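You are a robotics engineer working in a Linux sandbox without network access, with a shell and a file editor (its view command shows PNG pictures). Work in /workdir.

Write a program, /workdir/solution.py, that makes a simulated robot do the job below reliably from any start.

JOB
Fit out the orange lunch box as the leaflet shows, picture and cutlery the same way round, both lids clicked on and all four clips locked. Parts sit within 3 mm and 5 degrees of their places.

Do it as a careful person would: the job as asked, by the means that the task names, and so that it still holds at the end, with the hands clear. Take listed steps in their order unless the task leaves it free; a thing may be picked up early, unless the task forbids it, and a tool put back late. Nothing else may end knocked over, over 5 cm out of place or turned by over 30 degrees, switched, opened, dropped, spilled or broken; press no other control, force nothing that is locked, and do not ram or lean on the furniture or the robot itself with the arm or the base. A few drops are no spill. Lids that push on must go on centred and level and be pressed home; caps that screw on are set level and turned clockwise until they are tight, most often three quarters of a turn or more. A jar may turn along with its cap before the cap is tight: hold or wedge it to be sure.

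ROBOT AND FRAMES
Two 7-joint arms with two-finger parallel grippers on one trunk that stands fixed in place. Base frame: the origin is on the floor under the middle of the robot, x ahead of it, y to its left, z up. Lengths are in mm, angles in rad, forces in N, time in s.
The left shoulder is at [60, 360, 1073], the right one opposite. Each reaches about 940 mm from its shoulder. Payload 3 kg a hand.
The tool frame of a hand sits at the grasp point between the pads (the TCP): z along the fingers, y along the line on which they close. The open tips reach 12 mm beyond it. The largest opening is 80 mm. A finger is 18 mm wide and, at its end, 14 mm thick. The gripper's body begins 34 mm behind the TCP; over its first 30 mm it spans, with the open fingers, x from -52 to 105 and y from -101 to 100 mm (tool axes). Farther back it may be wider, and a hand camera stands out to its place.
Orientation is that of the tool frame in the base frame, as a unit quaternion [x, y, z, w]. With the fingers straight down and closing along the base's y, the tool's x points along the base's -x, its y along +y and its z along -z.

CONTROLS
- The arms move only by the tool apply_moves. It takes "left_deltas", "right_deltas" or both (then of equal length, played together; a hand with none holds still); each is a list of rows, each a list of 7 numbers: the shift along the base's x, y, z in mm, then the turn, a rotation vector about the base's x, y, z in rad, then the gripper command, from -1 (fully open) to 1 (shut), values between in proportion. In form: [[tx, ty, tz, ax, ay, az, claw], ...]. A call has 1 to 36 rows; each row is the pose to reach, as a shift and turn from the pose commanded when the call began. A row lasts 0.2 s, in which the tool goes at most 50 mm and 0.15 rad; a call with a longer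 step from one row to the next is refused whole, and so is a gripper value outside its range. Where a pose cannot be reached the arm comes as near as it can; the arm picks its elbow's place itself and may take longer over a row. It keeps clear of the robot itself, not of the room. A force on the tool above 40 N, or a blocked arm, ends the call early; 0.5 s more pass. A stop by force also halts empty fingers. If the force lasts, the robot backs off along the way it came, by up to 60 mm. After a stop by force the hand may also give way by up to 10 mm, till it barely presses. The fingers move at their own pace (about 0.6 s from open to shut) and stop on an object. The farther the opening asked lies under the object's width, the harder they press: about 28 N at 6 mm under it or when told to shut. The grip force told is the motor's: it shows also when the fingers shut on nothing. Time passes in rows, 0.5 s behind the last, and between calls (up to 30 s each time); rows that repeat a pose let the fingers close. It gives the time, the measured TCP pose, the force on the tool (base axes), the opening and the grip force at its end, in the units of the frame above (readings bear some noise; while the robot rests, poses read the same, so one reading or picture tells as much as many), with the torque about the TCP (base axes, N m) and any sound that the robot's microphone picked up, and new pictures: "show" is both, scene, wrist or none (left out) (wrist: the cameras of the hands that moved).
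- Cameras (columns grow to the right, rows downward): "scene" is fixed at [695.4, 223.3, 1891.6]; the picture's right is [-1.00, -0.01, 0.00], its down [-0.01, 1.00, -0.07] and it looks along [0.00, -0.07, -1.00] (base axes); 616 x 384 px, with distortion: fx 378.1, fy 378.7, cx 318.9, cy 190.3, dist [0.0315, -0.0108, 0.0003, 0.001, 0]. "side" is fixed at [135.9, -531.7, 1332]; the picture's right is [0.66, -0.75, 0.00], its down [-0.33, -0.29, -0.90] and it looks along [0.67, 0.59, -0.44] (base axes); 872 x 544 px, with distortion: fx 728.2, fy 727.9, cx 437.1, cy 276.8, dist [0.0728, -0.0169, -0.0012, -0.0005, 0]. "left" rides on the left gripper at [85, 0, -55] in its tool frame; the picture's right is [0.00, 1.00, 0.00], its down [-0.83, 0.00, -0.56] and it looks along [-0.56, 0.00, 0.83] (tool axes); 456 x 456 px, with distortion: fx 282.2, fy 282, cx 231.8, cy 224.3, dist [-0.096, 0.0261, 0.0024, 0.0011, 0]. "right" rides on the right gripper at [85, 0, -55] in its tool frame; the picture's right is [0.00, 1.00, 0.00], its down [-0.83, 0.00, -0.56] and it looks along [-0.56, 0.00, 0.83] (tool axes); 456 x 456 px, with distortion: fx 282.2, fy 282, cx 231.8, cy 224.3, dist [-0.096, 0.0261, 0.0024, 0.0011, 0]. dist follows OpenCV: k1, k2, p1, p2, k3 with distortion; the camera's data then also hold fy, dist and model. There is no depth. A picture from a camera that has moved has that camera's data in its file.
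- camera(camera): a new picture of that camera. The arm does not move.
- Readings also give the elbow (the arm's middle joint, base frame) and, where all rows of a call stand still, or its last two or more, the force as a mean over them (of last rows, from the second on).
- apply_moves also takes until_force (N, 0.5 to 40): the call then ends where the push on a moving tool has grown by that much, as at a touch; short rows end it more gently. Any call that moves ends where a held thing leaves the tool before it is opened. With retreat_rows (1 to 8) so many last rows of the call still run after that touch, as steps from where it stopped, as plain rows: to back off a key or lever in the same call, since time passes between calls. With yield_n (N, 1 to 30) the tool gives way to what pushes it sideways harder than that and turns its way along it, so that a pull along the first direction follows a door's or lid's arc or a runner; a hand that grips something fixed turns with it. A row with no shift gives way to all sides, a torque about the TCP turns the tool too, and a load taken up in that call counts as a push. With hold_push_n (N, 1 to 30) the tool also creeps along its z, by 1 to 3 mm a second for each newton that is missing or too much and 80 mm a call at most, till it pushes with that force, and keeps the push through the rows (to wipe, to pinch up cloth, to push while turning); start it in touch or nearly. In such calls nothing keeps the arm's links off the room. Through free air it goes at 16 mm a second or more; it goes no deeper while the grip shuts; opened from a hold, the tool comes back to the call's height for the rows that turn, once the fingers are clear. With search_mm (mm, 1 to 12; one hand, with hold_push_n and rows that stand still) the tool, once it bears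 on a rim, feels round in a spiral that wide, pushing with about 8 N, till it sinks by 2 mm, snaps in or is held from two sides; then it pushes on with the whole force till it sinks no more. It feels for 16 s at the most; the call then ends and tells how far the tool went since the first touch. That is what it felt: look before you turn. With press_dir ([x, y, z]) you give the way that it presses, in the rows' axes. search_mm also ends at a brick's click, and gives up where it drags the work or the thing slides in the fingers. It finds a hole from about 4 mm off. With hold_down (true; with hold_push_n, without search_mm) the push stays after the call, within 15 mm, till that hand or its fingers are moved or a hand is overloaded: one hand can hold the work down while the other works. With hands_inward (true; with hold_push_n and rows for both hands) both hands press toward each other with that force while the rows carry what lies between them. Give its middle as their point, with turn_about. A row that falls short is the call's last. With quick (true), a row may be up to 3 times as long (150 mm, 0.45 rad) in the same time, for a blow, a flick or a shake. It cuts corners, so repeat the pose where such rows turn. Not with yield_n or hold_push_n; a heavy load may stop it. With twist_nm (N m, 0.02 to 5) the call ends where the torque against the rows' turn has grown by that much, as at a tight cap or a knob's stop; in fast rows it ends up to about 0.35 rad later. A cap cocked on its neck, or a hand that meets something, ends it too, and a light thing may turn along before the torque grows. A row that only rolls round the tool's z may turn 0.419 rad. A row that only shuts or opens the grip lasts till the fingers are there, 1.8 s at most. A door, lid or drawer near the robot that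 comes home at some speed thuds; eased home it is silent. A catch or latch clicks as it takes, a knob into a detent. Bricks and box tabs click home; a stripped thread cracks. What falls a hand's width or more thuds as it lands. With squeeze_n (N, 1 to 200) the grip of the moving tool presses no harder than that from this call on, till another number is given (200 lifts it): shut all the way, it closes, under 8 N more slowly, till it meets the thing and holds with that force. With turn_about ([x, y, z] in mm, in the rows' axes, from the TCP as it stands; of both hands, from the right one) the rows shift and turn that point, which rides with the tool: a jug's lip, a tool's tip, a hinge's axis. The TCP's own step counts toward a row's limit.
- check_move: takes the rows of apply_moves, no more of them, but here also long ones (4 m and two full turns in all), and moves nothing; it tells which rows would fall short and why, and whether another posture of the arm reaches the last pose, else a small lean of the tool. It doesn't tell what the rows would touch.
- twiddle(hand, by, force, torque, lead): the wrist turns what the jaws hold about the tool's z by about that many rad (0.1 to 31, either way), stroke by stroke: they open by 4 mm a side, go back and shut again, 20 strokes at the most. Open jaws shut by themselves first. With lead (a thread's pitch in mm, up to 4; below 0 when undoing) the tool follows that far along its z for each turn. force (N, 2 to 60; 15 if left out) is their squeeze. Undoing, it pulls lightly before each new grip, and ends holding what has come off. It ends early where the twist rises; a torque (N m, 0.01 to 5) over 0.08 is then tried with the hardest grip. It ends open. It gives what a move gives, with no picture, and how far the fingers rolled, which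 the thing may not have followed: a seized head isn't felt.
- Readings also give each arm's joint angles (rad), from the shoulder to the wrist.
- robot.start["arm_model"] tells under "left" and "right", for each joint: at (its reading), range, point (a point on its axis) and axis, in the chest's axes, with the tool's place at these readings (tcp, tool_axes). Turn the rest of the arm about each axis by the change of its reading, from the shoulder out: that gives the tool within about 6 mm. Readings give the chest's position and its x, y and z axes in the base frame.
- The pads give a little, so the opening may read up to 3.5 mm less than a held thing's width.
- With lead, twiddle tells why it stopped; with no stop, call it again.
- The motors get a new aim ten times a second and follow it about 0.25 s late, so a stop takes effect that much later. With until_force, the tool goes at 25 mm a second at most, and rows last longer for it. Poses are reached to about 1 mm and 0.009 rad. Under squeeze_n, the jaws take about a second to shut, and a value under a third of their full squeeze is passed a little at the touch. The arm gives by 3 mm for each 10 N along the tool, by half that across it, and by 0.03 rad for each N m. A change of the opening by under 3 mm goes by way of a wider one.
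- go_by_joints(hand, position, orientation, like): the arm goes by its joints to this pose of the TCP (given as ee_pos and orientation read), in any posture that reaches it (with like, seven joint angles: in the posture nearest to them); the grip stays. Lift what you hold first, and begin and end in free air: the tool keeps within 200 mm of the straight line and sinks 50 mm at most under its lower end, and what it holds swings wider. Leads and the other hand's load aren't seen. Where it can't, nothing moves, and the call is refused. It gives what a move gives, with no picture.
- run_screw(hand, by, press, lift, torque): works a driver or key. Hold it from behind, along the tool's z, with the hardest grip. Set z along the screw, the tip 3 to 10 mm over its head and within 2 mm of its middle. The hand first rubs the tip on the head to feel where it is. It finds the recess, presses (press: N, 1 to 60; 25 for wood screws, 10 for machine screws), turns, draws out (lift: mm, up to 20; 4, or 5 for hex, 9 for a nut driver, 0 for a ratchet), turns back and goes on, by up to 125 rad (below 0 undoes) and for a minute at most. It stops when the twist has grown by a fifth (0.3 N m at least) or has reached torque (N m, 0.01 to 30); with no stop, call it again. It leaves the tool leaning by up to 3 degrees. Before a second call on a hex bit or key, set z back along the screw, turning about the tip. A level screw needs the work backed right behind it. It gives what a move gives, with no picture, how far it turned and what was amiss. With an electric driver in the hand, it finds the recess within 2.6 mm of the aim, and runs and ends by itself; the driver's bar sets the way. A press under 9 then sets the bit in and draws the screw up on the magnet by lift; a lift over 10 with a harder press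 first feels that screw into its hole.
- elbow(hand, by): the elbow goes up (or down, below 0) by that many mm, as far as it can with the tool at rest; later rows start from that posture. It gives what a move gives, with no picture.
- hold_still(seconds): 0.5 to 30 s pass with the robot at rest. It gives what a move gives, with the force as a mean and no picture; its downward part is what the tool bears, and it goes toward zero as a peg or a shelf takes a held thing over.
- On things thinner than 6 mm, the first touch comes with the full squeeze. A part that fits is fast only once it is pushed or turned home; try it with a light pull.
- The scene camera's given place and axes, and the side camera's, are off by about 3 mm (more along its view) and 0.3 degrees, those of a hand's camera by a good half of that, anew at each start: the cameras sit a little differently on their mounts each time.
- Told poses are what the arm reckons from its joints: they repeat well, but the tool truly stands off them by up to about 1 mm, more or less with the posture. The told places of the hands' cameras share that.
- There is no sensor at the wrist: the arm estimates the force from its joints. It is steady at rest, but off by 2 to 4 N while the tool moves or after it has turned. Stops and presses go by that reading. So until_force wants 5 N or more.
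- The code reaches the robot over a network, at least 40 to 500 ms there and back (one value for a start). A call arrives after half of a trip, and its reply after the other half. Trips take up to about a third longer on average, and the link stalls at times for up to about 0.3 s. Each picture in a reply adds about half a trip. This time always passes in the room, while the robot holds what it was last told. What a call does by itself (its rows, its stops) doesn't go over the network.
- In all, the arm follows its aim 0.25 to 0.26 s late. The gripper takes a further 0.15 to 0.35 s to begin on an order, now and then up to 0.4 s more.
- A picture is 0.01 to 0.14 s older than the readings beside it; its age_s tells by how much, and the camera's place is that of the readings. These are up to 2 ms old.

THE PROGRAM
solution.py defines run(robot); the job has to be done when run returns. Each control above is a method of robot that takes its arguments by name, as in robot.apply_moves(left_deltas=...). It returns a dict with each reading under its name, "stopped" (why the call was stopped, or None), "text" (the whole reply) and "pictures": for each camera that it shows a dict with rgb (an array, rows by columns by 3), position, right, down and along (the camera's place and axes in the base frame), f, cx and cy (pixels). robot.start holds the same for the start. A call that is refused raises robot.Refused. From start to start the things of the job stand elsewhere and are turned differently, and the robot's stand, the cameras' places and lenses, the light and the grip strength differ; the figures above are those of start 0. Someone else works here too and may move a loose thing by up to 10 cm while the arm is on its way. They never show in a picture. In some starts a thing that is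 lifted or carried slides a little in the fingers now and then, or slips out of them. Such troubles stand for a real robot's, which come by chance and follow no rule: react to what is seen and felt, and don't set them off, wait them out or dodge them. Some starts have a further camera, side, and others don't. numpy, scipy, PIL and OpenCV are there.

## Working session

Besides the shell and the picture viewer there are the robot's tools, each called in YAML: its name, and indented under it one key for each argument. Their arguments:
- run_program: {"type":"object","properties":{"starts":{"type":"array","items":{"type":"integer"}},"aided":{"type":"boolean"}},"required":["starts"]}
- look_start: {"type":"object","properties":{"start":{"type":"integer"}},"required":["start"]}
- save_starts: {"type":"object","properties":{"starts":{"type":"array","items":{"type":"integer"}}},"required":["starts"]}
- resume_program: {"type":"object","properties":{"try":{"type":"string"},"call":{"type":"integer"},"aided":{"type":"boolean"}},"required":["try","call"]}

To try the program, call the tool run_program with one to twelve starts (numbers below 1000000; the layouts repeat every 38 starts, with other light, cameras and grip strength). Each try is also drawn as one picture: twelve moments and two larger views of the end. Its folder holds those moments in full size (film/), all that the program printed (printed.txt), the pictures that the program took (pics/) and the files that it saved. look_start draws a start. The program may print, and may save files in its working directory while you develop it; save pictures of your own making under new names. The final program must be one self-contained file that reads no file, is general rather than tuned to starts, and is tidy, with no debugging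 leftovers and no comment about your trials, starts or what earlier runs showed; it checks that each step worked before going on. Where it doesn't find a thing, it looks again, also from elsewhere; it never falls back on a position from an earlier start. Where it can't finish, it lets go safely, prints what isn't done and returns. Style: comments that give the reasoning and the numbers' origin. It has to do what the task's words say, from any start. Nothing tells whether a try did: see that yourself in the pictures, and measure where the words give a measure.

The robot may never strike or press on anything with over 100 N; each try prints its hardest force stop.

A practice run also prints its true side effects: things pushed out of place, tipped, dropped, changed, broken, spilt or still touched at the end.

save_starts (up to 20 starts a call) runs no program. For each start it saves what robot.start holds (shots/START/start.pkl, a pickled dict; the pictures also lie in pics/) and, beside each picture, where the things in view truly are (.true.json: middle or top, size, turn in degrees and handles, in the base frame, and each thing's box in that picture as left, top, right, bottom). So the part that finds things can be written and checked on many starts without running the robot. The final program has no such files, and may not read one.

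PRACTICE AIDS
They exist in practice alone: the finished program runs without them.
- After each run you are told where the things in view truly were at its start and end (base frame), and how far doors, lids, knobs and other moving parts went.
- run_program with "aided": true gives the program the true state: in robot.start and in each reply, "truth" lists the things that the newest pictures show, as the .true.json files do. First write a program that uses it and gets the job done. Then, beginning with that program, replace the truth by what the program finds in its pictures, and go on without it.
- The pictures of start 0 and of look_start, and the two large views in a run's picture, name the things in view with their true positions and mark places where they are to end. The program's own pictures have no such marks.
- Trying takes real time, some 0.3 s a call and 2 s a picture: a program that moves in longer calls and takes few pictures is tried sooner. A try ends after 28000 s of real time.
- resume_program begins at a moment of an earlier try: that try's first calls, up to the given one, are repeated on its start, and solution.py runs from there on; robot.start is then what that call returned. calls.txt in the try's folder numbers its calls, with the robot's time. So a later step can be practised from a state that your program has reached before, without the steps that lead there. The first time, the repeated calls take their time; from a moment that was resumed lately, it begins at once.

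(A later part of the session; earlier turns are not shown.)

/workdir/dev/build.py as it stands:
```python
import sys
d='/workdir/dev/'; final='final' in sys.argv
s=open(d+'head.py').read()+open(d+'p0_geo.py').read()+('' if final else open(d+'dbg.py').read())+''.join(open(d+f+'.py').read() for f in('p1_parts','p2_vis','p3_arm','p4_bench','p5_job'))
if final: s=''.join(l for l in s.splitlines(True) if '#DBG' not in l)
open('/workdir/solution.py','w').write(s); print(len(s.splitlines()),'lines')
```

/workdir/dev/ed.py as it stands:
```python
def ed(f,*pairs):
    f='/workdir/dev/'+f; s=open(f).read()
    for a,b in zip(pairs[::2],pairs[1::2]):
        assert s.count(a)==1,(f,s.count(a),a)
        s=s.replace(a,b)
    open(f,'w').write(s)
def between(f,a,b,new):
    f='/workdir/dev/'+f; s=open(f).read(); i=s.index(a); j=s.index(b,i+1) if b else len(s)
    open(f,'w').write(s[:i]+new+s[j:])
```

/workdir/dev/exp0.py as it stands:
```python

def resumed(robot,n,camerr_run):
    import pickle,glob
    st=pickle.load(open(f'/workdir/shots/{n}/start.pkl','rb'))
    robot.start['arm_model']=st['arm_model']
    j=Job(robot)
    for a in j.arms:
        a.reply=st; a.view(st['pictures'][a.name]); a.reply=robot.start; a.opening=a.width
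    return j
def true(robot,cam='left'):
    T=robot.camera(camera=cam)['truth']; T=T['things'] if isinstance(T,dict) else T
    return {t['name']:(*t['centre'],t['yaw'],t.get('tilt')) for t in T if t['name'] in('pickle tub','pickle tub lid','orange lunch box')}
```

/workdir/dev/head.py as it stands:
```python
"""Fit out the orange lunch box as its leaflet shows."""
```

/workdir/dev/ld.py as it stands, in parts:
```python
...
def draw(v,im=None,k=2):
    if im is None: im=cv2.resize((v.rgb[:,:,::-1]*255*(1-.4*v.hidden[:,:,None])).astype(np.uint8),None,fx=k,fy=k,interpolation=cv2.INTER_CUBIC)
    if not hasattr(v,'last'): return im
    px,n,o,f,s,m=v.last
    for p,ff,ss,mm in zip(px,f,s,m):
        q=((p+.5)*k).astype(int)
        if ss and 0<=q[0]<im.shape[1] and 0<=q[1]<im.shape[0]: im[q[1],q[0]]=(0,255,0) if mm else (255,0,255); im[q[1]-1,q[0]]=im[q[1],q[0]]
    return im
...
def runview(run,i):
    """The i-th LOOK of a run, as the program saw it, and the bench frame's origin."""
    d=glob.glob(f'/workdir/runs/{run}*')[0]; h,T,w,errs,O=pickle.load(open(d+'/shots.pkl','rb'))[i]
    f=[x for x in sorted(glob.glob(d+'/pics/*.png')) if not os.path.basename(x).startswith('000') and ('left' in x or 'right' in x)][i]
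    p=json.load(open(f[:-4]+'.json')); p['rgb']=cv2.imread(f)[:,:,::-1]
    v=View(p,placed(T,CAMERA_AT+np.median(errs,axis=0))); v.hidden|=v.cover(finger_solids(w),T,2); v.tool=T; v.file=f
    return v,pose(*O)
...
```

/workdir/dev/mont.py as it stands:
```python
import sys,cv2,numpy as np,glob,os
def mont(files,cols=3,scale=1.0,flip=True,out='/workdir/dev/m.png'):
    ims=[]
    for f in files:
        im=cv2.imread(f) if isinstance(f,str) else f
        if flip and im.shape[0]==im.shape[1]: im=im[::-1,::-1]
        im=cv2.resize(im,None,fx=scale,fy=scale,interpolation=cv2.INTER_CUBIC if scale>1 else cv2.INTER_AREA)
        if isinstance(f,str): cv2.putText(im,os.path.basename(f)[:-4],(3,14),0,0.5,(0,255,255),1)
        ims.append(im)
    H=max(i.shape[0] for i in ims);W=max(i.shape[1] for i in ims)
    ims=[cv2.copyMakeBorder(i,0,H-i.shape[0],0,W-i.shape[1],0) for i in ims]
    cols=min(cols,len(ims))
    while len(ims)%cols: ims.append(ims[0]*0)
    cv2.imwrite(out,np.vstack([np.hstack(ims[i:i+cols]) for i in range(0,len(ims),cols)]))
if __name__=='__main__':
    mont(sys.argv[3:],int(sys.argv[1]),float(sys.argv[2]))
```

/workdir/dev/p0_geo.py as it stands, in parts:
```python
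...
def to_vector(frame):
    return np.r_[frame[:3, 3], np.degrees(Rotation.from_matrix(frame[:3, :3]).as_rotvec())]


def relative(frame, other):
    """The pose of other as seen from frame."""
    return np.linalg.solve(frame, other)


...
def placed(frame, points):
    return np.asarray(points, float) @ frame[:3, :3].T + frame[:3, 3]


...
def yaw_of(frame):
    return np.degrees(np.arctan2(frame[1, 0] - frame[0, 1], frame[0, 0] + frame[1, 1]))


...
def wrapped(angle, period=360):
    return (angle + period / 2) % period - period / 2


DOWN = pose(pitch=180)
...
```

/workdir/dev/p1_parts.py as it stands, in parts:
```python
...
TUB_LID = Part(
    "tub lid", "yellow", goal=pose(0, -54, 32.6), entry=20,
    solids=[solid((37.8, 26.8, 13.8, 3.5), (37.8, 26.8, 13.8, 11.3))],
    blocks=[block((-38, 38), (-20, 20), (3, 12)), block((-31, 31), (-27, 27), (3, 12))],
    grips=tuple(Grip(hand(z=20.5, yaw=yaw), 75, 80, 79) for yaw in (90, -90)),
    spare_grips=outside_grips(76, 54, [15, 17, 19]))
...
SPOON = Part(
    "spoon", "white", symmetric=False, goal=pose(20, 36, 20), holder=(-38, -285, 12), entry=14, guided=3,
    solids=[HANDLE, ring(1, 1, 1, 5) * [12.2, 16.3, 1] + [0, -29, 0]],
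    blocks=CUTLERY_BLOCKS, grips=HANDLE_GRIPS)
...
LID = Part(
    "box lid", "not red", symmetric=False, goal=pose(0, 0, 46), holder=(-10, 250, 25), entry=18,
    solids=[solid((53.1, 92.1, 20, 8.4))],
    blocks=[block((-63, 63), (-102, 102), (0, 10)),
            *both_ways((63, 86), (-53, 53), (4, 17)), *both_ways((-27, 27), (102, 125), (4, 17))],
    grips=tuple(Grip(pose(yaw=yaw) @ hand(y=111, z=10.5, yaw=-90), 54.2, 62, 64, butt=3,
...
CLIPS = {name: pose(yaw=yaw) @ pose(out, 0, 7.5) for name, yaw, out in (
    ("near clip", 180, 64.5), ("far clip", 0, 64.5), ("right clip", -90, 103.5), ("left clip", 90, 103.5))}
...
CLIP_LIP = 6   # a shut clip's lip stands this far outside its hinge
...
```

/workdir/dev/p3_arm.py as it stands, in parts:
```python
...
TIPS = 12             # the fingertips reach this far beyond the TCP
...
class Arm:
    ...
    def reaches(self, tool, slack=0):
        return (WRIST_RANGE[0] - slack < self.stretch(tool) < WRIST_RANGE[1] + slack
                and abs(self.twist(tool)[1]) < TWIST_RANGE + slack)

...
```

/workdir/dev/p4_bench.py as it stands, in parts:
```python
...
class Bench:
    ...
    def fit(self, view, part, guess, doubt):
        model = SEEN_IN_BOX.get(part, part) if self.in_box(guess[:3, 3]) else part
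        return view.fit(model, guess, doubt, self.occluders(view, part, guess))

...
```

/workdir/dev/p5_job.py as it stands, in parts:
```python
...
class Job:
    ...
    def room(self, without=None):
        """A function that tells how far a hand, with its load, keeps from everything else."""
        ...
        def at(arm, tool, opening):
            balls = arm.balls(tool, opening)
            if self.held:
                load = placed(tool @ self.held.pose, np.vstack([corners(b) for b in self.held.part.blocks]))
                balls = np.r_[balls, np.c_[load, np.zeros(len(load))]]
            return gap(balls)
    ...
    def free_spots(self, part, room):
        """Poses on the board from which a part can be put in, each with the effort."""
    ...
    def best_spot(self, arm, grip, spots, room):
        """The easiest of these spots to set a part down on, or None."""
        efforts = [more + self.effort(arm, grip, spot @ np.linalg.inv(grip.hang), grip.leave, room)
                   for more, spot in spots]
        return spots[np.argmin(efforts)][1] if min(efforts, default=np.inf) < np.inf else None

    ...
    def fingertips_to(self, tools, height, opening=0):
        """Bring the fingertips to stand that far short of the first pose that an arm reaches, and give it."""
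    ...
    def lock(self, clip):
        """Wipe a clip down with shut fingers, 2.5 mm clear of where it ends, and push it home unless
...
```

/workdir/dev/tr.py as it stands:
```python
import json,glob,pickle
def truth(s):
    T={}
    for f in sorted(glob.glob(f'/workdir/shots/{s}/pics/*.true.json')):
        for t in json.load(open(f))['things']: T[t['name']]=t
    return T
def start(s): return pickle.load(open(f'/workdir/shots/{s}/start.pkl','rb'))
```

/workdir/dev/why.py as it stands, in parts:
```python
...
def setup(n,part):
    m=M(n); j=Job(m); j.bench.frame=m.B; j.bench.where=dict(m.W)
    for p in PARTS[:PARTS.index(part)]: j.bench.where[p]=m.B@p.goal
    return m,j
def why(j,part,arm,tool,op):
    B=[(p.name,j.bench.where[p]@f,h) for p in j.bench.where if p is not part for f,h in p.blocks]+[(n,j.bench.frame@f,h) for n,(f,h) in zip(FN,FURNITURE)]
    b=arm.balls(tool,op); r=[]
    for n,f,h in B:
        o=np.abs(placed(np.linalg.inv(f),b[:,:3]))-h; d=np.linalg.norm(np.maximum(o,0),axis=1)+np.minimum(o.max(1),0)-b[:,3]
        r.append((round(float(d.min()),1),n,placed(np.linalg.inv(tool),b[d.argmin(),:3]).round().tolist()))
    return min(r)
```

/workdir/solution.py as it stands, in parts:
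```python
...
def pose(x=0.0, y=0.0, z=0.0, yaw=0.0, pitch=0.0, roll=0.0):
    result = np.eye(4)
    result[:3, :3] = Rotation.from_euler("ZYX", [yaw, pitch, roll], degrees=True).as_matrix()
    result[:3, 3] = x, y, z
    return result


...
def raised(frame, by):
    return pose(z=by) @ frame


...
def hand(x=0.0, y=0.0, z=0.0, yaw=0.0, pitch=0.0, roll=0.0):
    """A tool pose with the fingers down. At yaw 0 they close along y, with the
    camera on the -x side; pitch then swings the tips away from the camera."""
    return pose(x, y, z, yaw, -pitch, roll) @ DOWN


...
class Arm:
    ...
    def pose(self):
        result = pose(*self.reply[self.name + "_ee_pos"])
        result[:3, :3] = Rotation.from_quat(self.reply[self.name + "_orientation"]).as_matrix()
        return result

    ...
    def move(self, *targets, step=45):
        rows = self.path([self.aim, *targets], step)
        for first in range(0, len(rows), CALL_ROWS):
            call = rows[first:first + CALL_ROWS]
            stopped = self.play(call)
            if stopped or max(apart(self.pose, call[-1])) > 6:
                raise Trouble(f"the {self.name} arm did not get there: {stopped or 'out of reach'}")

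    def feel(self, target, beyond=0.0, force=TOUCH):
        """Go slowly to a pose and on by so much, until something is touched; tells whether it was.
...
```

```bash
cd /workdir/dev; for s in 43 45 47; do ./ev 029_start$s | cut -c1-150; done; ./lg 029_start44 | grep "measure tub lid" | head -5; ./lg 029_start44 | grep -o "tlid[^|]*" | head -1;  ./lg 029_start47 | sed -n '/STEP spoon/,/STEP box lid/p' | sed 's/| div.*| spoon/spoon/; s/| tlid.*//' | cut -c1-150 | head -42
```

```text
STEP divider;put 0.1;I:divider 1.0/0.0
STEP tub;put 0.4;I:tub 0.5/0.1;I:divider 0.9/0.0
STEP tub lid;put -0.5;press -0.0;press -1.2 ['snap'];I:tub lid 1.4/0.5;I:divider 0.1/0.3
STEP fork;put -0.3;I:fork 0.8/0.0;I:tub lid 1.9/0.5;I:divider 0.7/0.2
STEP spoon;put 0.2;I:spoon 0.9/0.8;I:fork 0.8/0.1;I:tub lid 2.0/0.5;I:divider 0.4/0.2
STEP box lid;put 0.4;press 0.6 ['snap'];I:box lid 0.0/0.0
STEP near clip; ['click'];I:box lid 0.0/0.0
STEP far clip; ['click'];I:box lid 0.0/0.0
STEP right clip; ['click'];I:box lid 0.0/0.0
STEP left clip; ['click'];I:box lid 0.0/0.0;
STEP divider;put -0.2;I:divider 1.4/0.0
STEP tub;put 0.1;I:tub 0.7/0.2;I:divider 1.8/0.0
STEP tub lid;put -0.4;press 0.3;I:tub lid 0.8/0.6;I:divider 2.0/0.1
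STEP fork;put -0.2;I:fork 1.5/0.1;I:tub lid 0.9/0.7;I:divider 1.3/0.1
STEP spoon;put -0.3;I:spoon 1.0/0.4;I:fork 1.4/0.1;I:tub lid 0.8/0.9;I:divider 1.5/0.1
STEP box lid;put -1.7;press 0.6 ['snap'];I:box lid 0.0/0.0
STEP near clip; ['pop', 'click', 'snap'];I:box lid 0.0/0.0
STEP far clip; ['click'];I:box lid 0.0/0.0
STEP right clip; ['click'];I:box lid 0.0/0.0
STEP left clip; ['click'];I:box lid 0.0/0.0;
STEP divider;put 0.2;I:divider 0.4/0.0
STEP tub;put -0.4;I:tub 0.0/0.3;I:divider 0.2/0.0
STEP tub lid;put -1.0;press -0.1 ['snap'];I:tub lid 1.1/0.5;I:divider 0.6/0.1
STEP fork;put -0.8;I:fork 0.8/0.0;I:tub lid 1.5/0.4;I:divider 0.9/0.0
STEP spoon;TROUBLE the spoon doesn't sit in the hand as it should
STEP spoon;put -0.5;I:spoon 1.6/0.5;I:fork 0.9/0.1;I:tub lid 1.0/0.3;I:divider 0.6/0.0
STEP box lid;put 0.3;press 0.5 ['snap'];I:box lid 0.0/0.0
STEP near clip; ['pop', 'click', 'snap'];I:box lid 0.0/0.0
STEP far clip; ['click'];I:box lid 0.0/0.0
STEP right clip; ['click'];I:box lid 0.0/0.0
STEP left clip; ['click'];I:box lid 0.0/0.0;
 measure tub lid free 0.99 flat 0.52 seen 1.00 [96.1 -250.4 -9. 0 0 93.1] free-flat [-0.6 0.4 5.7 15.8 -1.3 1.]
 measure tub lid free 0.99 flat 0.52 seen 1.00 [96.1 -250.4 -9. 0 0 93.1] free-flat [-0.6 0.4 5.7 15.8 -1.3 1.]
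 measure tub lid free 0.99 flat 0.52 seen 1.00 [96.1 -250.4 -9. 0 0 93.1] free-flat [-0.7 0.4 5.8 15.8 -1.3 0.9]
 measure tub lid free 0.99 flat 0.52 seen 1.00 [96.1 -250.4 -9. 0 0 93.1] free-flat [-0.7 0.4 5.7 15.8 -1.3 1.]
 measure tub lid free 0.99 flat 0.52 seen 1.00 [96.1 -250.4 -9. 0 0 93.1] free-flat [-0.7 0.4 5.8 15.8 -1.3 0.9]
tlid 782 -117 772 y94 t16 
STEP spoon
PLAN spoon right [0 16. 13. 0 0 90.] 8.8 [-88. -195. 0 0 0 -0.]
 241.3 l [-405.8 264.5 233.4] e79 yaw 0.0 [-0.1 -0.3] err [-1. -0.3 -0.5] F 0.5 -2.4 -4.3 w 79.9 0.0
 245.5 r [-38.4 -270.3 105.3] e-115 yaw 89.8 [-0.2 -0.2] err [0.4 -1.4 0.3] F -2.2 1.2 -1.4 w 18.5 0.1
 LOOK 18 spoon 747 -100 784 y0 t0 | fork 764 221 791 y0 t0 
 measure spoon free 0.97 flat 0.97 seen 1.00 [-37.2 -285.3 12. 0 0 0.1] free-flat [0 -0.3 1.1 -0.6 0 0.]
 247.9 r [-38.2 -268.7 49.6] e-115 yaw 89.8 [0 -0.2] err [-0.2 0.5 0.6] F -1.3 -0.8 0.1 w 18.5 0.0
 251.2 r [-38.2 -269.1 25.8] e-113 yaw 89.8 [-0.2 -0.2] err [-0.2 0.1 0.8] F -0.1 1.5 0.7 w 18.5 0.0
 252.6 r [-38.1 -269.1 25.7] e-113 yaw 89.8 [0 0.2] err [-0.1 0.1 0.5] F 0.4 0.7 0.4 w 8.6 44.6
 254.1 r [-38.2 -268.8 45.7] e-114 yaw 89.8 [0 0.2] err [-0.2 0.4 0.5] F -0.8 0.0 -1.6 w 8.6 43.7
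 255.5 r [-38.5 -269.2 100.7] e-116 yaw 89.8 [0 0.2] err [-0.4 -0.1 0.4] F -0.6 0.0 -0.5 w 8.6 43.7
 257.1 r [-88.2 -178.9 83.8] e-118 yaw 89.8 [-0.1 0.1] err [0.3 -0.3 0.1] F -0.4 0.0 -0.5 w 8.6 44.2
 LOOK 19 spoon 696 -10 842 y0 t0 | fork 764 221 791 y0 t0 
 in hand spoon 0.43 seen 0.70 [-0.3 -0.1 -0.5 -0.1 -0.2 0.2] off nominal [-0.2 -0.1 0.2 -0.1 -0.2 0.2]
TROUBLE the spoon doesn't sit in the hand as it should
 259.5 r [-88.5 -178.5 83.8] e-118 yaw 89.8 [0 0.2] err [0 0.1 0.1] F -0.7 0.4 -0.4 w 8.6 44.0
 267.2 r [-88.4 -178.8 13.6] e-117 yaw 89.8 [0 0.2] err [0.1 -0.2 5.9] F 0.8 0.4 -0.6 w 8.6 43.6 TOUCH34
 268.7 r [-88.3 -178.8 13.6] e-117 yaw 89.8 [0 0.2] err [0.1 0 0.] F 0.5 0.3 -0.8 w 12.5 0.0
 270.4 r [-88.7 -178.6 58.1] e-119 yaw 89.8 [0 0.2] err [-0.4 0.2 -0.5] F 0.7 -0.2 -1.5 w 12.5 0.0
 272.0 r [-89.3 -179. 110.3] e-117 yaw 89.8 [0 0.2] err [-0.6 -0.4 0.3] F 0.5 0.2 -1.3 w 12.5 0.1
STEP spoon
PLAN spoon left [0 16. 13. 0 0 -90.] 8.8 None
 275.8 r [-405.2 -634.6 233.8] e-213 yaw 0.2 [-0.1 -0.2] err [-0.2 0.6 -0.1] F 1.7 2.4 -1.5 w 12.5 0.0
 279.3 l [-88.4 -179.5 93.9] e-10 yaw -90.4 [0 0.] err [-0.2 -0.6 1.] F 0.6 1.0 -1.3 w 18.2 0.0
 LOOK 20 spoon 697 -10 772 y0 t0 | fork 764 221 791 y0 t0 
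 measure spoon free 0.99 flat 0.98 seen 1.00 [-88.3 -196.3 0 0 0 -0.1] free-flat [0 1.6 3.3 1.8 0.2 0.]
 281.3 l [-88. -180.6 37.1] e-8 yaw -90.2 [-0.1 -0.1] err [0.8 -0.6 0.1] F -0.6 -0.3 0.2 w 18.2 0.1
 284.5 l [-88.7 -180.2 12.9] e-8 yaw -90.3 [-0.1 -0.1] err [0.1 -0.2 -0.1] F 0.7 -0.4 -0.5 w 18.2 0.1
 285.9 l [-88.7 -180.2 12.9] e-8 yaw -90.3 [-0.1 -0.1] err [0.1 -0.1 -0.1] F 1.2 -0.7 -0.8 w 8.6 43.5
 287.4 l [-89. -180 32.7] e-8 yaw -90.2 [-0.1 -0.1] err [-0.2 0.1 -0.3] F 0.8 -0.1 -2.7 w 8.6 43.6
 288.9 l [-88.8 -180.2 87.4] e-6 yaw -90.2 [-0.1 -0.1] err [0.1 -0.2 -0.5] F 1.3 -0.5 -2.9 w 8.6 44.0
 291.6 l [18.1 52.2 102.6] e-11 yaw -89.8 [0.3 -0.2] err [-0.2 0 -0.3] F 1.1 -0.1 -1.2 w 8.6 44.3
 LOOK 21 spoon 803 223 862 y0 t1 | fork 764 221 791 y0 t0 
 in hand spoon 0.89 seen 0.51 [0.7 -0.1 0.9 0.1 -1.2 0.2] off nominal [0.9 -0.1 0.8 0.1 -1.2 0.2]
 confirm orange box 0.99 seen 0.89 [0.1 0.6 -0.4 -0.1 0 -0.]
 293.8 l [19. 51.2 47.6] e-11 yaw -89.5 [1.4 -0.2] err [0.4 -0.8 -0.2] F 0.3 0.4 -1.0 w 8.6 43.9
 297.2 l [18.9 51.8 33.3] e-11 yaw -89.6 [0.8 -0.2] err [0.3 -0.2 3.5] F 0.8 -0.5 0.8 w 8.6 44.1 TOUCH12
PUT spoon short -0.5 [0.3 -0.2] []
 298.8 l [19. 52.6 33.1] e-10 yaw -89.5 [1.3 -0.3] err [0.1 0.8 -0.2] F 0.5 -0.9 0.6 w 12.5 0.0
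 300.5 l [18.5 51.5 77.1] e-10 yaw -89.5 [1.3 -0.2] err [-0.3 0.3 -1.2] F 0.5 -0.8 0.0 w 12.5 0.1
 304.0 l [-1. 1.4 161.4] e-40 yaw 0.2 [0 -0.2] err [0.3 0.6 1.4] F -0.1 0.0 -1.5 w 79.9 0.0
 LOOK 22 spoon 804 223 792 y0 t0 | fork 764 221 791 y0 t0 
```

```bash
cd /workdir/dev && for s in 45 47 43; do ./lg 029_start$s | sed -n '/STEP near clip/,/STEP right clip/p' | grep -v -E "LOOK|INSP" | cut -c1-150; done; cat why.py; cat > t.py <<'E'
from ld import *
v,O=runview('029_start47',19)
F=v.tool@SPOON.grips[2].hang
print(v.fit(SPOON,F,(1,1,3,2,2,1))[1:])
cv2.imwrite('m.png',draw(v)[::-1,::-1][200:800,200:800])
E
python3 t.py
```

```text
STEP near clip
 212.4 l [-85.7 0.4 86.1] e11 yaw 14.6 [0.2 -0.1] err [0 0.5 0.1] F -1.4 4.6 1.5 w 0.0 34.0
 216.3 l [-86. -0.2 48.7] e11 yaw 15.1 [0.2 0.] err [-0.3 -0.1 -0.3] F -0.9 -0.2 -0.2 w 0.0 34.1
 217.9 l [-81.6 0.1 48.5] e12 yaw 15.1 [0.2 0.] err [0.2 0.2 -0.4] F -0.2 -0.6 -0.7 w 0.0 34.0 heard: pop, click
 219.5 l [-85.8 -0.8 90.5] e10 yaw 15.1 [0.2 0.] err [-0.1 -0.7 -0.3] F -0.5 -0.5 -0.7 w 0.0 33.9 heard: snap
CLIP near clip ['pop', 'click', 'snap']
 220.6 l [-0.1 -0.5 159.9] e14 yaw -0.3 [0 0.5] err [0.1 -0.4 -0.1] F 0.2 -0.7 -0.7 w 80.0 0.0
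 measure box lid free 1.00 flat 0.99 seen 1.00 [0.2 0.1 46. 0 0 0.2] free-flat [0 0 0 -0.1 -0.3 -0.]
STEP far clip
 222.6 l [85.6 0.8 85.7] e6 yaw 15.3 [-0.3 0.2] err [-0.1 0.4 -0.3] F 1.1 -0.8 -0.3 w 0.0 34.2
 226.1 l [85.9 0.3 49.2] e7 yaw 15.3 [-0.2 0.1] err [0.2 -0.1 0.2] F -0.6 0.3 -0.5 w 0.0 33.8 heard: click
 227.7 l [89.6 0 91.4] e6 yaw 15.3 [-0.2 0.1] err [-0.1 -0.4 0.4] F 0.0 1.8 0.7 w 0.0 33.6
CLIP far clip ['click']
 228.8 l [0.2 0.8 159.1] e13 yaw 0.3 [0.1 -0.1] err [-0.1 0.8 -0.9] F 1.2 0.1 -0.9 w 80.0 0.0
 measure box lid free 0.99 flat 0.98 seen 1.00 [0.1 0.8 46. 0 0 -0.] free-flat [0 -0.2 -1.6 0.2 0.4 0.]
STEP right clip
STEP near clip
 344.6 l [-86.5 -0.7 86.4] e-53 yaw 14.9 [0.1 0.] err [-0.3 -0.1 0.4] F 0.3 -0.2 -3.7 w 0.0 23.9
 348.7 l [-86.1 -1. 49.1] e-54 yaw 14.9 [0.1 0.] err [0.1 -0.4 0.1] F -1.3 -0.9 -0.2 w 0.0 23.6
 350.5 l [-82.5 -0.7 48.9] e-54 yaw 14.8 [0.2 0.] err [-0.3 0 -0.1] F 0.5 0.0 -0.7 w 0.0 23.8 heard: pop, click
 352.4 l [-86.2 -0.9 90.3] e-51 yaw 14.9 [0.2 0.] err [0 -0.1 -0.7] F 0.1 1.5 -0.4 w 0.0 23.9 heard: snap
CLIP near clip ['pop', 'click', 'snap']
 353.8 l [-1.2 0.2 159.7] e-34 yaw -0.1 [0 0.3] err [-0.5 0.7 -0.3] F 0.3 1.3 0.1 w 79.9 0.1
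 measure box lid free 1.00 flat 0.99 seen 1.00 [-0.7 0 46. 0 0 0.3] free-flat [0.1 0 0.3 0 -0.5 0.]
STEP far clip
 356.4 l [73. -3.7 84.4] e-36 yaw 15.3 [3.4 -13.4] err [-0.4 -0.7 -0.1] F 0.6 1.9 0.2 w 0.0 33.6
 360.4 l [82.3 -0.8 48.8] e-29 yaw 15.3 [3.4 -13.4] err [0.3 -0.2 0.2] F 0.0 -0.4 0.7 w 0.0 33.8
 362.4 l [78.5 -0.6 49.2] e-32 yaw 15.3 [3.5 -13.4] err [0.5 0.1 0.5] F 1.6 1.3 1.3 w 0.0 34.3 heard: click
 364.2 l [72.1 -3.2 89.6] e-40 yaw 15.3 [3.4 -13.4] err [-0.2 0.1 0.1] F 1.0 0.2 -0.9 w 0.0 34.3
CLIP far clip ['click']
 365.6 l [-0.9 0.8 158.4] e-36 yaw 0.2 [-0.1 -0.1] err [-0.2 0.8 -1.6] F 0.1 0.7 -0.3 w 79.9 0.0
 measure box lid free 1.00 flat 0.99 seen 1.00 [-2.2 -0.1 46. 0 0 0.4] free-flat [0 -0.1 -2.5 0.1 0 0.]
STEP right clip
STEP near clip
 282.4 l [-86.5 -0.4 86.4] e-9 yaw 14.5 [0 -0.] err [-0.4 -0.3 0.4] F 4.2 -2.3 -3.6 w 0.0 20.8
 286.4 l [-85.6 -0.1 48.9] e-9 yaw 14.3 [0.1 0.2] err [0.5 0 -0.1] F 0.6 0.2 1.2 w 0.0 21.6 heard: click
 288.3 l [-90.3 0.5 90.5] e-8 yaw 14.3 [0.1 0.2] err [-0.3 0.6 -0.5] F 0.0 0.7 0.5 w 0.0 21.3
CLIP near clip ['click']
 289.7 l [-0.3 -1.2 160.] e-4 yaw -0.2 [0.2 0.5] err [0.4 -0.4 0.] F -0.8 0.7 0.4 w 79.8 0.1
 measure box lid free 1.00 flat 0.99 seen 1.00 [-0.2 -0.4 46. 0 0 -0.2] free-flat [0 -0.1 0.6 0.1 -0.2 0.]
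STEP far clip
 291.9 l [84.7 -1.2 86.4] e-10 yaw 14.7 [-0.1 0.2] err [-0.5 -0.1 0.4] F 0.5 0.2 1.0 w 0.0 13.5
 296.1 l [85.8 -0.9 48.6] e-10 yaw 14.6 [0 -0.] err [0.6 0.2 -0.4] F -0.3 0.0 -0.8 w 0.0 13.8 heard: click
 298.0 l [89.1 -0.7 91.2] e-10 yaw 14.6 [0 -0.] err [-0.2 0.4 0.3] F -0.5 0.5 -0.4 w 0.0 13.7
CLIP far clip ['click']
 300.2 l [0.5 -0.7 159.2] e-4 yaw -0.1 [-0.2 0.] err [0.7 -0.3 -0.8] F -1.2 0.7 -0.9 w 79.6 0.1
 measure box lid free 1.00 flat 1.00 seen 1.00 [-0.8 -0.3 46. 0 0 -0.2] free-flat [0 0 0.1 0.1 0.1 0.]
STEP right clip
from mock import *
FN=['bench','board','stand','rest','rest','rest','lidblock','leaflet','rack','flat','flat2','tall']
def setup(n,part):
    m=M(n); j=Job(m); j.bench.frame=m.B; j.bench.where=dict(m.W)
    for p in PARTS[:PARTS.index(part)]: j.bench.where[p]=m.B@p.goal
    return m,j
def why(j,part,arm,tool,op):
    B=[(p.name,j.bench.where[p]@f,h) for p in j.bench.where if p is not part for f,h in p.blocks]+[(n,j.bench.frame@f,h) for n,(f,h) in zip(FN,FURNITURE)]
    b=arm.balls(tool,op); r=[]
    for n,f,h in B:
        o=np.abs(placed(np.linalg.inv(f),b[:,:3]))-h; d=np.linalg.norm(np.maximum(o,0),axis=1)+np.minimum(o.max(1),0)-b[:,3]
        r.append((round(float(d.min()),1),n,placed(np.linalg.inv(tool),b[d.argmin(),:3]).round().tolist()))
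    return min(r)
(np.float64(0.4360195333141278), np.float64(0.694980694980695))
```

View /workdir/dev/m.png

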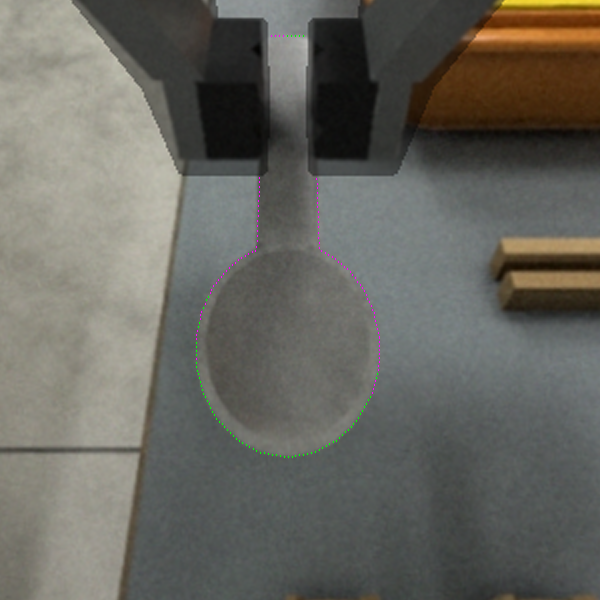

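```bash
cd /workdir/dev && grep -E " 21[0-6]\." ../runs/029_start45/calls.txt | cut -c1-140; cat > exp.py <<'E'
def run(robot):
    j=resumed(robot,7,''); a=j.arm; a.opening=0; ORIGIN[:]=(685,135,769); B=pose(685,135,769)
    def say(t): print(t,(a.pose[:3,3]-ORIGIN),a.reply['left_ft_force'][2],j.heard); j.heard.clear()
    H=a.aim.copy()
    a.move(B@hand(-30,0,86,yaw=15)); a.feel(B@hand(-30,0,69,yaw=15),beyond=15,force=25); say('press')
    a.move(B@hand(-30,0,86,yaw=15),H); say('up')
    a.feel(raised(H,-37),force=15); say('down')
    a.feel(raised(H,-47),force=15); say('deeper')
E
python3 build.py; cat exp0.py exp.py >> ../solution.py
```

```text
113 210.4 s apply_moves
114 210.5 s camera
115 212.4 s apply_moves
116 216.3 s apply_moves
1274 lines
```

resume_program:
  try: "029_start45"
  call: 115

```text
start 45: the program ran to its end; ended at 225 s after 5 calls; force stops 0; side effects: none; picture: runs/030_start45/film.png
truly, at the start (base frame, mm): lunch box divider middle [680.0, -25.0, 791.0], turned -90.0 degrees; pickle tub middle [721.0, -100.0, 785.0], turned -90.0 degrees; small spoon middle [647.0, -150.0, 784.0], turned -90.0 degrees; small fork middle [605.0, -150.0, 783.0], turned -90.0 degrees; pickle tub lid middle [715.0, -214.0, 775.0], turned -5.0 degrees; balloon lunch box lid middle [675.0, 385.0, 799.0], turned -90.0 degrees; orange lunch box right end clip middle [675.0, 271.0, 805.0], turned to 110.0 degrees (shut 0.0, open 110.0); orange lunch box near side clip middle [600.0, 385.0, 805.0], turned to 110.0 degrees (shut 0.0, open 110.0); orange lunch box middle [685.0, 135.0, 794.0], turned -90.0 degrees; lunch box work board middle [665.0, 135.0, 779.0], turned -90.0 degrees; purple lunch box left end clip middle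 [695.0, -480.0, 932.0], turned to -0.0 degrees (shut 0.0, open 110.0); purple lunch box near side clip middle [635.0, -584.0, 932.0], turned to -0.0 degrees (shut 0.0, open 110.0); orange lunch box far side clip middle [750.0, 385.0, 805.0], turned to 110.0 degrees (shut 0.0, open 110.0); purple lunch box lid middle [700.0, -580.0, 941.0], turned -87.0 degrees; purple lunch box middle [700.0, -580.0, 915.0], turned -87.0 degrees; orange lunch box left end clip middle [675.0, 498.0, 805.0], turned to 110.0 degrees (shut 0.0, open 110.0)
truly, at the end (base frame, mm): lunch box divider middle [687.0, 117.0, 794.0], turned -90.0 degrees; pickle tub middle [685.0, 81.0, 788.0], turned -90.0 degrees; small spoon middle [705.0, 170.0, 792.0], turned -90.0 degrees; small fork middle [664.0, 170.0, 791.0], turned -90.0 degrees; pickle tub lid middle [685.0, 81.0, 807.0], turned 91.0 degrees; balloon lunch box lid middle [685.0, 135.0, 821.0], turned -90.0 degrees; orange lunch box near side clip middle [619.0, 134.0, 811.0], turned to 0.9 degrees (shut 0.0, open 110.0); lunch box work board middle [665.0, 135.0, 779.0], turned -90.0 degrees; orange lunch box middle [685.0, 135.0, 794.0], turned -90.0 degrees; orange lunch box left end clip middle [685.0, 248.0, 827.0], turned to 108.5 degrees (shut 0.0, open 110.0); orange lunch box right end clip middle [685.0, 21.0, 827.0], turned to 109.9 degrees (shut 0.0, open 110.0); orange lunch box far side clip middle [760.0, 135.0, 827.0], turned to 109.9 degrees (shut 0.0, open 110.0); lunch box leaflet middle [879.0, 149.0, 893.0], turned -90.0 degrees; purple lunch box near side clip middle [635.0, -584.0, 932.0], turned to -0.0 degrees (shut 0.0, open 110.0); purple lunch box left end clip middle [695.0, -480.0, 932.0], turned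 to -0.0 degrees (shut 0.0, open 110.0); purple lunch box lid middle [700.0, -580.0, 941.0], turned -87.0 degrees
truly, parts that move: orange lunch box right end clip turns from 0 (shut) to 110 (open) degrees: 110 at the start, 109.9 to 110 on the way, 109.9 at the end; orange lunch box near side clip turns from 0 (shut) to 110 (open) degrees: 110 at the start, 0.9 to 110 on the way, 0.9 at the end; purple lunch box left end clip turns from 0 (shut) to 110 (open) degrees: -0 at the start, -0 to -0 on the way, -0 at the end; purple lunch box near side clip turns from 0 (shut) to 110 (open) degrees: -0 at the start, -0 to -0 on the way, -0 at the end; orange lunch box far side clip turns from 0 (shut) to 110 (open) degrees: 110 at the start, 109.9 to 110 on the way, 109.9 at the end; orange lunch box left end clip turns from 0 (shut) to 110 (open) degrees: 110 at the start, 107.3 to 110 on the way, 108.5 at the end; purple lunch box far side clip turns from 0 (shut) to 110 (open) degrees: -0 at the start, -0 to -0 on the way, -0 at the end; pink lunch box near side clip turns from 0 (shut) to 110 (open) degrees: -0 at the start, -0 to -0 on the way, -0 at the end
press [-29.5  -0.5  68.7] 2.3 []
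up [-87.4  -0.4  85.2] -0.2 []
down [-87.    0.4  49.3] -0.5 []
deeper [-86.4  -0.6  39.5] 0.4 []
```

```bash
cd /workdir/dev && cat > exp.py <<'E'
def run(robot):
    j=resumed(robot,7,''); a=j.arm; a.opening=0; ORIGIN[:]=(685,135,769); B=pose(685,135,769)
    a.feel(raised(a.aim,-37),force=15)
    lip=-70.3
    for yaw,op,z in [(90,0,49),(90,0,49),(30,0,49),(30,0,49),(15,0,49),(15,0,49),(15,0,44),(0,20,49),(0,0,49),(0,0,49)]:
        bulk=9*np.cos(np.radians(yaw))+(14+op/2)*np.sin(np.radians(yaw)); y=-(9*np.sin(np.radians(yaw))-14*np.cos(np.radians(yaw)))*(0<yaw<90)*-1
        a.opening=op; a.move(B@hand(lip-25,y,z,yaw=yaw),B@hand(lip-bulk-3,y,z,yaw=yaw)); j.heard.clear()
        lip+=1.5
        a.feel(B@hand(lip-bulk,y,z,yaw=yaw),force=15); h=list(j.heard); f=a.reply['left_ft_force']
        a.move(B@hand(lip-25,y,z,yaw=yaw)); print(yaw,op,z,h,j.heard[len(h):],f)
E
python3 build.py; cat exp0.py exp.py >> ../solution.py
```

```text
1274 lines
```

resume_program:
  try: "029_start45"
  call: 115

```text
start 45: the program ran to its end; ended at 255 s after 31 calls; force stops 0; side effects: none; picture: runs/031_start45/film.png
truly, at the start (base frame, mm): lunch box divider middle [680.0, -25.0, 791.0], turned -90.0 degrees; pickle tub middle [721.0, -100.0, 785.0], turned -90.0 degrees; small spoon middle [647.0, -150.0, 784.0], turned -90.0 degrees; small fork middle [605.0, -150.0, 783.0], turned -90.0 degrees; pickle tub lid middle [715.0, -214.0, 775.0], turned -5.0 degrees; balloon lunch box lid middle [675.0, 385.0, 799.0], turned -90.0 degrees; orange lunch box right end clip middle [675.0, 271.0, 805.0], turned to 110.0 degrees (shut 0.0, open 110.0); orange lunch box near side clip middle [600.0, 385.0, 805.0], turned to 110.0 degrees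 (shut 0.0, open 110.0); orange lunch box middle [685.0, 135.0, 794.0], turned -90.0 degrees; lunch box work board middle [665.0, 135.0, 779.0], turned -90.0 degrees; purple lunch box left end clip middle [695.0, -480.0, 932.0], turned to -0.0 degrees (shut 0.0, open 110.0); purple lunch box near side clip middle [635.0, -584.0, 932.0], turned to -0.0 degrees (shut 0.0, open 110.0); orange lunch box far side clip middle [750.0, 385.0, 805.0], turned to 110.0 degrees (shut 0.0, open 110.0); purple lunch box lid middle [700.0, -580.0, 941.0], turned -87.0 degrees; purple lunch box middle [700.0, -580.0, 915.0], turned -87.0 degrees; orange lunch box left end clip middle [675.0, 498.0, 805.0], turned to 110.0 degrees (shut 0.0, open 110.0)
truly, at the end (base frame, mm): balloon lunch box lid middle [699.0, 136.0, 821.0], turned -90.0 degrees; orange lunch box near side clip middle [634.0, 136.0, 811.0], turned to 0.1 degrees (shut 0.0, open 110.0); lunch box work board middle [665.0, 135.0, 779.0], turned -90.0 degrees; orange lunch box middle [699.0, 136.0, 794.0], turned -90.0 degrees; orange lunch box right end clip middle [699.0, 22.0, 827.0], turned to 109.9 degrees (shut 0.0, open 110.0); orange lunch box left end clip middle [699.0, 249.0, 827.0], turned to 108.5 degrees (shut 0.0, open 110.0); orange lunch box far side clip middle [774.0, 136.0, 827.0], turned to 109.9 degrees (shut 0.0, open 110.0); lunch box leaflet middle [879.0, 149.0, 893.0], turned -90.0 degrees; purple lunch box near side clip middle [635.0, -584.0, 932.0], turned to -0.0 degrees (shut 0.0, open 110.0); purple lunch box left end clip middle [695.0, -480.0, 932.0], turned to -0.0 degrees (shut 0.0, open 110.0); purple lunch box lid middle [700.0, -580.0, 941.0], turned -87.0 degrees; purple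 lunch box middle [700.0, -580.0, 915.0], turned -87.0 degrees; purple lunch box far side clip middle [764.0, -577.0, 932.0], turned to -0.0 degrees (shut 0.0, open 110.0)
truly, parts that move: orange lunch box right end clip turns from 0 (shut) to 110 (open) degrees: 110 at the start, 109.9 to 110 on the way, 109.9 at the end; orange lunch box near side clip turns from 0 (shut) to 110 (open) degrees: 110 at the start, -0 to 110 on the way, 0.1 at the end; purple lunch box left end clip turns from 0 (shut) to 110 (open) degrees: -0 at the start, -0 to -0 on the way, -0 at the end; purple lunch box near side clip turns from 0 (shut) to 110 (open) degrees: -0 at the start, -0 to -0 on the way, -0 at the end; orange lunch box far side clip turns from 0 (shut) to 110 (open) degrees: 110 at the start, 109.9 to 110 on the way, 109.9 at the end; orange lunch box left end clip turns from 0 (shut) to 110 (open) degrees: 110 at the start, 108.5 to 110 on the way, 108.5 at the end; purple lunch box far side clip turns from 0 (shut) to 110 (open) degrees: -0 at the start, -0 to -0 on the way, -0 at the end; right bench cupboard door turns from 0 (shut) to 108 (open) degrees: 0 at the start, 0 to 0 on the way, 0 at the end
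90 0 49 ['pop'] ['snap'] [-1.2, 0.1, 0.5]
90 0 49 [] [] [-1.1, 0.1, 0.2]
30 0 49 [] [] [-0.1, -1.1, 0.8]
30 0 49 [] [] [-2.0, -0.6, 0.2]
15 0 49 [] [] [-1.0, -1.0, 0.1]
15 0 49 [] [] [-0.4, -0.3, 0.3]
15 0 44 [] [] [-0.4, 0.7, -0.2]
0 20 49 [] [] [-0.2, -0.1, 0.2]
0 0 49 [] [] [-1.1, 0.1, 0.3]
0 0 49 [] [] [-1.2, 0.7, -0.7]
```

```bash
cd /workdir/dev && python3 - <<'E'
from ed import *
between('p5_job.py','    def lock(self, clip):','        self.arm.feel(tool, force=15)','''    def lock(self, clip):
        """Wipe a clip down with shut fingers, 2.5 mm clear of where it ends, and push it home unless
        its catch has taken it. Where the arm is too short, the hand slants as little as it can."""
        yaw = wrapped(yaw_of(self.bench.where[LID]), 180)
        hinge = self.bench.where[LID] @ CLIPS[clip]
        outward = hinge[:3, 0]
        bulk = np.abs(outward @ pose(yaw=yaw)[:3, :2]) @ (9, 14.5)   # the shut fingers' half sizes
        tool = self.fingertips_to(
            [hand(*placed(hinge, (CLIP_LIP + 2.5 + bulk, aside, -16.5)), yaw, pitch) @ pose(z=-TIPS)
             for pitch in range(0, 21, 2) for aside in (0, 15, -15)], 37)
''')
E
python3 build.py; cat > t.py <<'E'
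from why import *
m,j=setup(6,TUB_LID); part=TUB_LID; at=j.bench.where[part]; room=j.room(part)
print(to_vector(relative(m.B,at)))
spots=list(j.free_spots(part,room)); print(len(spots))
R=[]
for arm in j.arms:
  for g in part.spare_grips:
    t=at@g.tool
    if all(arm.reaches(p) for p in(t,t@pose(z=-80))):
        R.append((min(why(j,part,arm,p,g.enter) for p in(t,t@pose(z=-80))),arm.name,to_vector(g.tool@DOWN).round().tolist(),g.width,j.best_spot(arm,g,spots,room) is not None))
R.sort(key=lambda r:-r[0][0])
for r in R[:14]: print(r)
E
python3 t.py
```

```text
1273 lines
[  95.3 -252.    -2.8   13.1   12.2   93.3]
90
((2.5, 'leaflet', [-42.0, 36.0, -55.0]), 'right', [-0.0, 9.0, 17.0, -8.0, -8.0, -90.0], 75, True)
((2.5, 'leaflet', [-42.0, 36.0, -55.0]), 'right', [-0.0, 9.0, 19.0, -8.0, -8.0, -90.0], 75, True)
((2.3, 'board', [9.0, -54.0, 12.0]), 'right', [-0.0, 9.0, 15.0, -8.0, -8.0, -90.0], 75, True)
((2.3, 'leaflet', [-9.0, 54.0, 12.0]), 'right', [-0.0, 9.0, 19.0, -16.0, -16.0, -89.0], 75, True)
((1.9, 'leaflet', [9.0, -54.0, 12.0]), 'right', [0.0, 9.0, 20.0, -39.0, 39.0, 84.0], 75, True)
((1.8, 'leaflet', [-9.0, 54.0, 12.0]), 'right', [-0.0, 9.0, 17.0, -16.0, -16.0, -89.0], 75, True)
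((1.7, 'leaflet', [-9.0, 54.0, 12.0]), 'right', [-0.0, 9.0, 20.0, -24.0, -24.0, -88.0], 75, True)
((1.6, 'leaflet', [9.0, -54.0, 12.0]), 'right', [0.0, 9.0, 20.0, -31.0, 31.0, 86.0], 75, True)
((1.6, 'leaflet', [-9.0, 54.0, 12.0]), 'right', [-0.0, 9.0, 20.0, -31.0, -31.0, -86.0], 75, True)
((1.4, 'leaflet', [9.0, -54.0, 12.0]), 'right', [0.0, 9.0, 18.0, -39.0, 39.0, 84.0], 75, True)
((1.3, 'leaflet', [-9.0, 54.0, 12.0]), 'right', [-0.0, 9.0, 18.0, -24.0, -24.0, -88.0], 75, True)
((1.2, 'board', [9.0, -40.0, 12.0]), 'right', [-0.0, 9.0, 15.0, -16.0, -16.0, -89.0], 75, True)
((1.1, 'leaflet', [9.0, -54.0, 12.0]), 'right', [0.0, 9.0, 18.0, -31.0, 31.0, 86.0], 75, True)
((1.1, 'leaflet', [-9.0, 54.0, 12.0]), 'right', [-0.0, 9.0, 18.0, -31.0, -31.0, -86.0], 75, True)
```

```bash
cd /workdir/dev && sed -i 's/at=j.bench.where\[part\];/at=j.bench.where[part]=m.B@pose(96.1,-250.4,-9,93.1)@from_vector([-.6,.4,5.7,15.8,-1.3,1]);/' t.py && echo "print(j.plan(part))" >> t.py && python3 t.py; ./lg 029_start44 | sed -n '1,100p' | grep -E "measure|STEP|rough|board" | cut -c1-140
```

```text
[  95.7 -251.    -3.3   13.2   11.9   93.4]
90
((2.0, 'leaflet', [-9.0, 54.0, 12.0]), 'right', [-0.0, 9.0, 19.0, -16.0, -16.0, -89.0], 75, True)
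((1.9, 'leaflet', [-42.0, 36.0, -55.0]), 'right', [-0.0, 9.0, 17.0, -8.0, -8.0, -90.0], 75, True)
((1.9, 'leaflet', [-42.0, 36.0, -55.0]), 'right', [-0.0, 9.0, 19.0, -8.0, -8.0, -90.0], 75, True)
((1.6, 'leaflet', [9.0, -54.0, 12.0]), 'right', [0.0, 9.0, 20.0, -39.0, 39.0, 84.0], 75, True)
((1.5, 'leaflet', [-9.0, 54.0, 12.0]), 'right', [-0.0, 9.0, 17.0, -16.0, -16.0, -89.0], 75, True)
((1.4, 'board', [9.0, -54.0, 12.0]), 'right', [-0.0, 9.0, 15.0, -8.0, -8.0, -90.0], 75, True)
((1.4, 'leaflet', [-9.0, 54.0, 12.0]), 'right', [-0.0, 9.0, 20.0, -24.0, -24.0, -88.0], 75, True)
((1.3, 'leaflet', [9.0, -54.0, 12.0]), 'right', [0.0, 9.0, 20.0, -31.0, 31.0, 86.0], 75, True)
((1.3, 'leaflet', [-9.0, 54.0, 12.0]), 'right', [-0.0, 9.0, 20.0, -31.0, -31.0, -86.0], 75, True)
((1.1, 'leaflet', [9.0, -54.0, 12.0]), 'right', [0.0, 9.0, 18.0, -39.0, 39.0, 84.0], 75, True)
((1.0, 'board', [9.0, -40.0, 12.0]), 'right', [-0.0, 9.0, 15.0, -16.0, -16.0, -89.0], 75, True)
((0.9, 'leaflet', [-9.0, 54.0, 12.0]), 'right', [-0.0, 9.0, 18.0, -24.0, -24.0, -88.0], 75, True)
((0.8, 'leaflet', [9.0, -54.0, 12.0]), 'right', [0.0, 9.0, 18.0, -31.0, 31.0, 86.0], 75, True)
((0.8, 'leaflet', [-9.0, 54.0, 12.0]), 'right', [-0.0, 9.0, 18.0, -31.0, -31.0, -86.0], 75, True)
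(<<run_path>.Arm object at 0x7f61fc0ec910>, <<run_path>.Grip object at 0x7f61e8703a40>, array([[ -1.,  -0.,   0., 597.],
       [  0.,  -1.,   0., -15.],
       [  0.,   0.,   1., 769.],
       [  0.,   0.,   0.,   1.]]))
 measure orange box free 0.88 flat 0.78 seen 1.00 [-15.2 133.8 0 0 0 -0.1] free-flat [1.1 0 -1.1 -0.3 1.2 -0.]
 measure orange box free 0.88 flat 0.79 seen 1.00 [-15.3 133.8 0 0 0 179.9] free-flat [1.2 0 -1.2 0.1 -5.8 0.1]
 measure orange box free 0.88 flat 0.78 seen 1.00 [-15.3 133.8 0 0 0 179.9] free-flat [1. 0 -1.2 0.1 -5.6 0.1]
 measure orange box free 0.88 flat 0.78 seen 1.00 [-15.3 133.8 0 0 0 -0.1] free-flat [-1. 0 -1.3 -0.1 5.7 0.1]
 measure orange box free 0.88 flat 0.79 seen 1.00 [-15.3 133.8 0 0 0 -0.1] free-flat [-1.1 0 -1.2 -0.1 5.7 0.1]
board 0.26826723947715436
roughness 0.006225103 0.024698533 [685.3 134.4 768.8 0 0 -0.]
STEP divider
 measure tub free 0.98 flat 0.98 seen 1.00 [-44.3 -461.1 -9. 0 0 174.1] free-flat [-0.1 0 0.4 0.5 0.4 0.1]
 measure tub free 0.98 flat 0.98 seen 1.00 [-44.3 -461.1 -9. 0 0 -5.9] free-flat [0.1 0 0.4 -0.5 -0.4 0.1]
 measure tub free 0.91 flat 0.98 seen 1.00 [-44.3 -461.1 -9. 0 0 174.] free-flat [1.9 0.2 2.6 6.4 -3.9 -2.4]
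 measure tub free 0.98 flat 0.98 seen 1.00 [-44.3 -461.1 -9. 0 0 -5.9] free-flat [0.1 0 0.4 -0.5 -0.4 0.1]
 measure tub free 0.98 flat 0.98 seen 1.00 [-44.3 -461.1 -9. 0 0 -5.9] free-flat [0.1 0 0.4 -0.5 -0.4 0.1]
 measure tub lid free 0.99 flat 0.52 seen 1.00 [96.1 -250.4 -9. 0 0 93.1] free-flat [-0.6 0.4 5.7 15.8 -1.3 1.]
 measure tub lid free 0.99 flat 0.52 seen 1.00 [96.1 -250.4 -9. 0 0 93.1] free-flat [-0.6 0.4 5.7 15.8 -1.3 1.]
 measure tub lid free 0.99 flat 0.52 seen 1.00 [96.1 -250.4 -9. 0 0 93.1] free-flat [-0.7 0.4 5.8 15.8 -1.3 0.9]
 measure tub lid free 0.99 flat 0.52 seen 1.00 [96.1 -250.4 -9. 0 0 93.1] free-flat [-0.7 0.4 5.7 15.8 -1.3 1.]
 measure tub lid free 0.99 flat 0.52 seen 1.00 [96.1 -250.4 -9. 0 0 93.1] free-flat [-0.7 0.4 5.8 15.8 -1.3 0.9]
 measure divider free 1.00 flat 0.99 seen 1.00 [-5.6 -159.9 0 0 0 -0.1] free-flat [-1.7 0 2.6 0 3.6 -0.]
 measure orange box free 0.99 flat 0.99 seen 1.00 [0 -0.2 0 0 0 0.] free-flat [-0.1 0 -0.4 -0.1 0.2 -0.]
 measure divider free 0.99 flat 0.99 seen 1.00 [0.4 -18.5 3. 0 0 0.] free-flat [-1.1 0.2 1.6 0 -0.7 0.1]
STEP tub
 measure tub free 0.98 flat 0.97 seen 1.00 [-44.6 -461. -9. 0 0 -5.7] free-flat [-0.1 0.3 1.3 0.7 0.2 -0.1]
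 measure orange box free 0.99 flat 0.99 seen 1.00 [-0.2 -0.3 0 0 0 0.] free-flat [-0.1 0 -0.2 -0.1 0.2 -0.]
 measure tub free 1.00 flat 1.00 seen 1.00 [1.5 -54.9 3. 0 0 179.6] free-flat [0.3 0.1 0.3 0.6 -0.2 -0.1]
 measure divider free 1.00 flat 0.99 seen 1.00 [0.2 -18.7 3. 0 0 0.] free-flat [-1.1 0.2 1.7 0 -0.4 0.1]
STEP tub lid
 measure tub lid free 0.99 flat 0.44 seen 1.00 [97.8 -251.1 -9. 0 0 93.2] free-flat [-1.2 1.9 8. 16.1 -0.9 0.8]
 measure tub lid free 0.99 flat 0.46 seen 1.00 [96.2 -250.7 -9. 0 0 93.4] free-flat [-0.8 1.2 7.3 16.2 -1.1 0.7]
 measure tub lid free 0.99 flat 0.46 seen 1.00 [95.8 -250.7 -9. 0 0 93.2] free-flat [-0.6 1. 6.9 16. -0.9 0.6]
 measure tub lid free 0.99 flat 0.46 seen 1.00 [95.7 -250.7 -9. 0 0 93.1] free-flat [-0.5 0.9 7. 16.1 -0.9 0.7]
 measure tub lid free 0.99 flat 0.46 seen 1.00 [95.9 -250.7 -9. 0 0 93.1] free-flat [-0.5 0.9 7. 16.1 -0.9 0.6]
STEP tub lid
```

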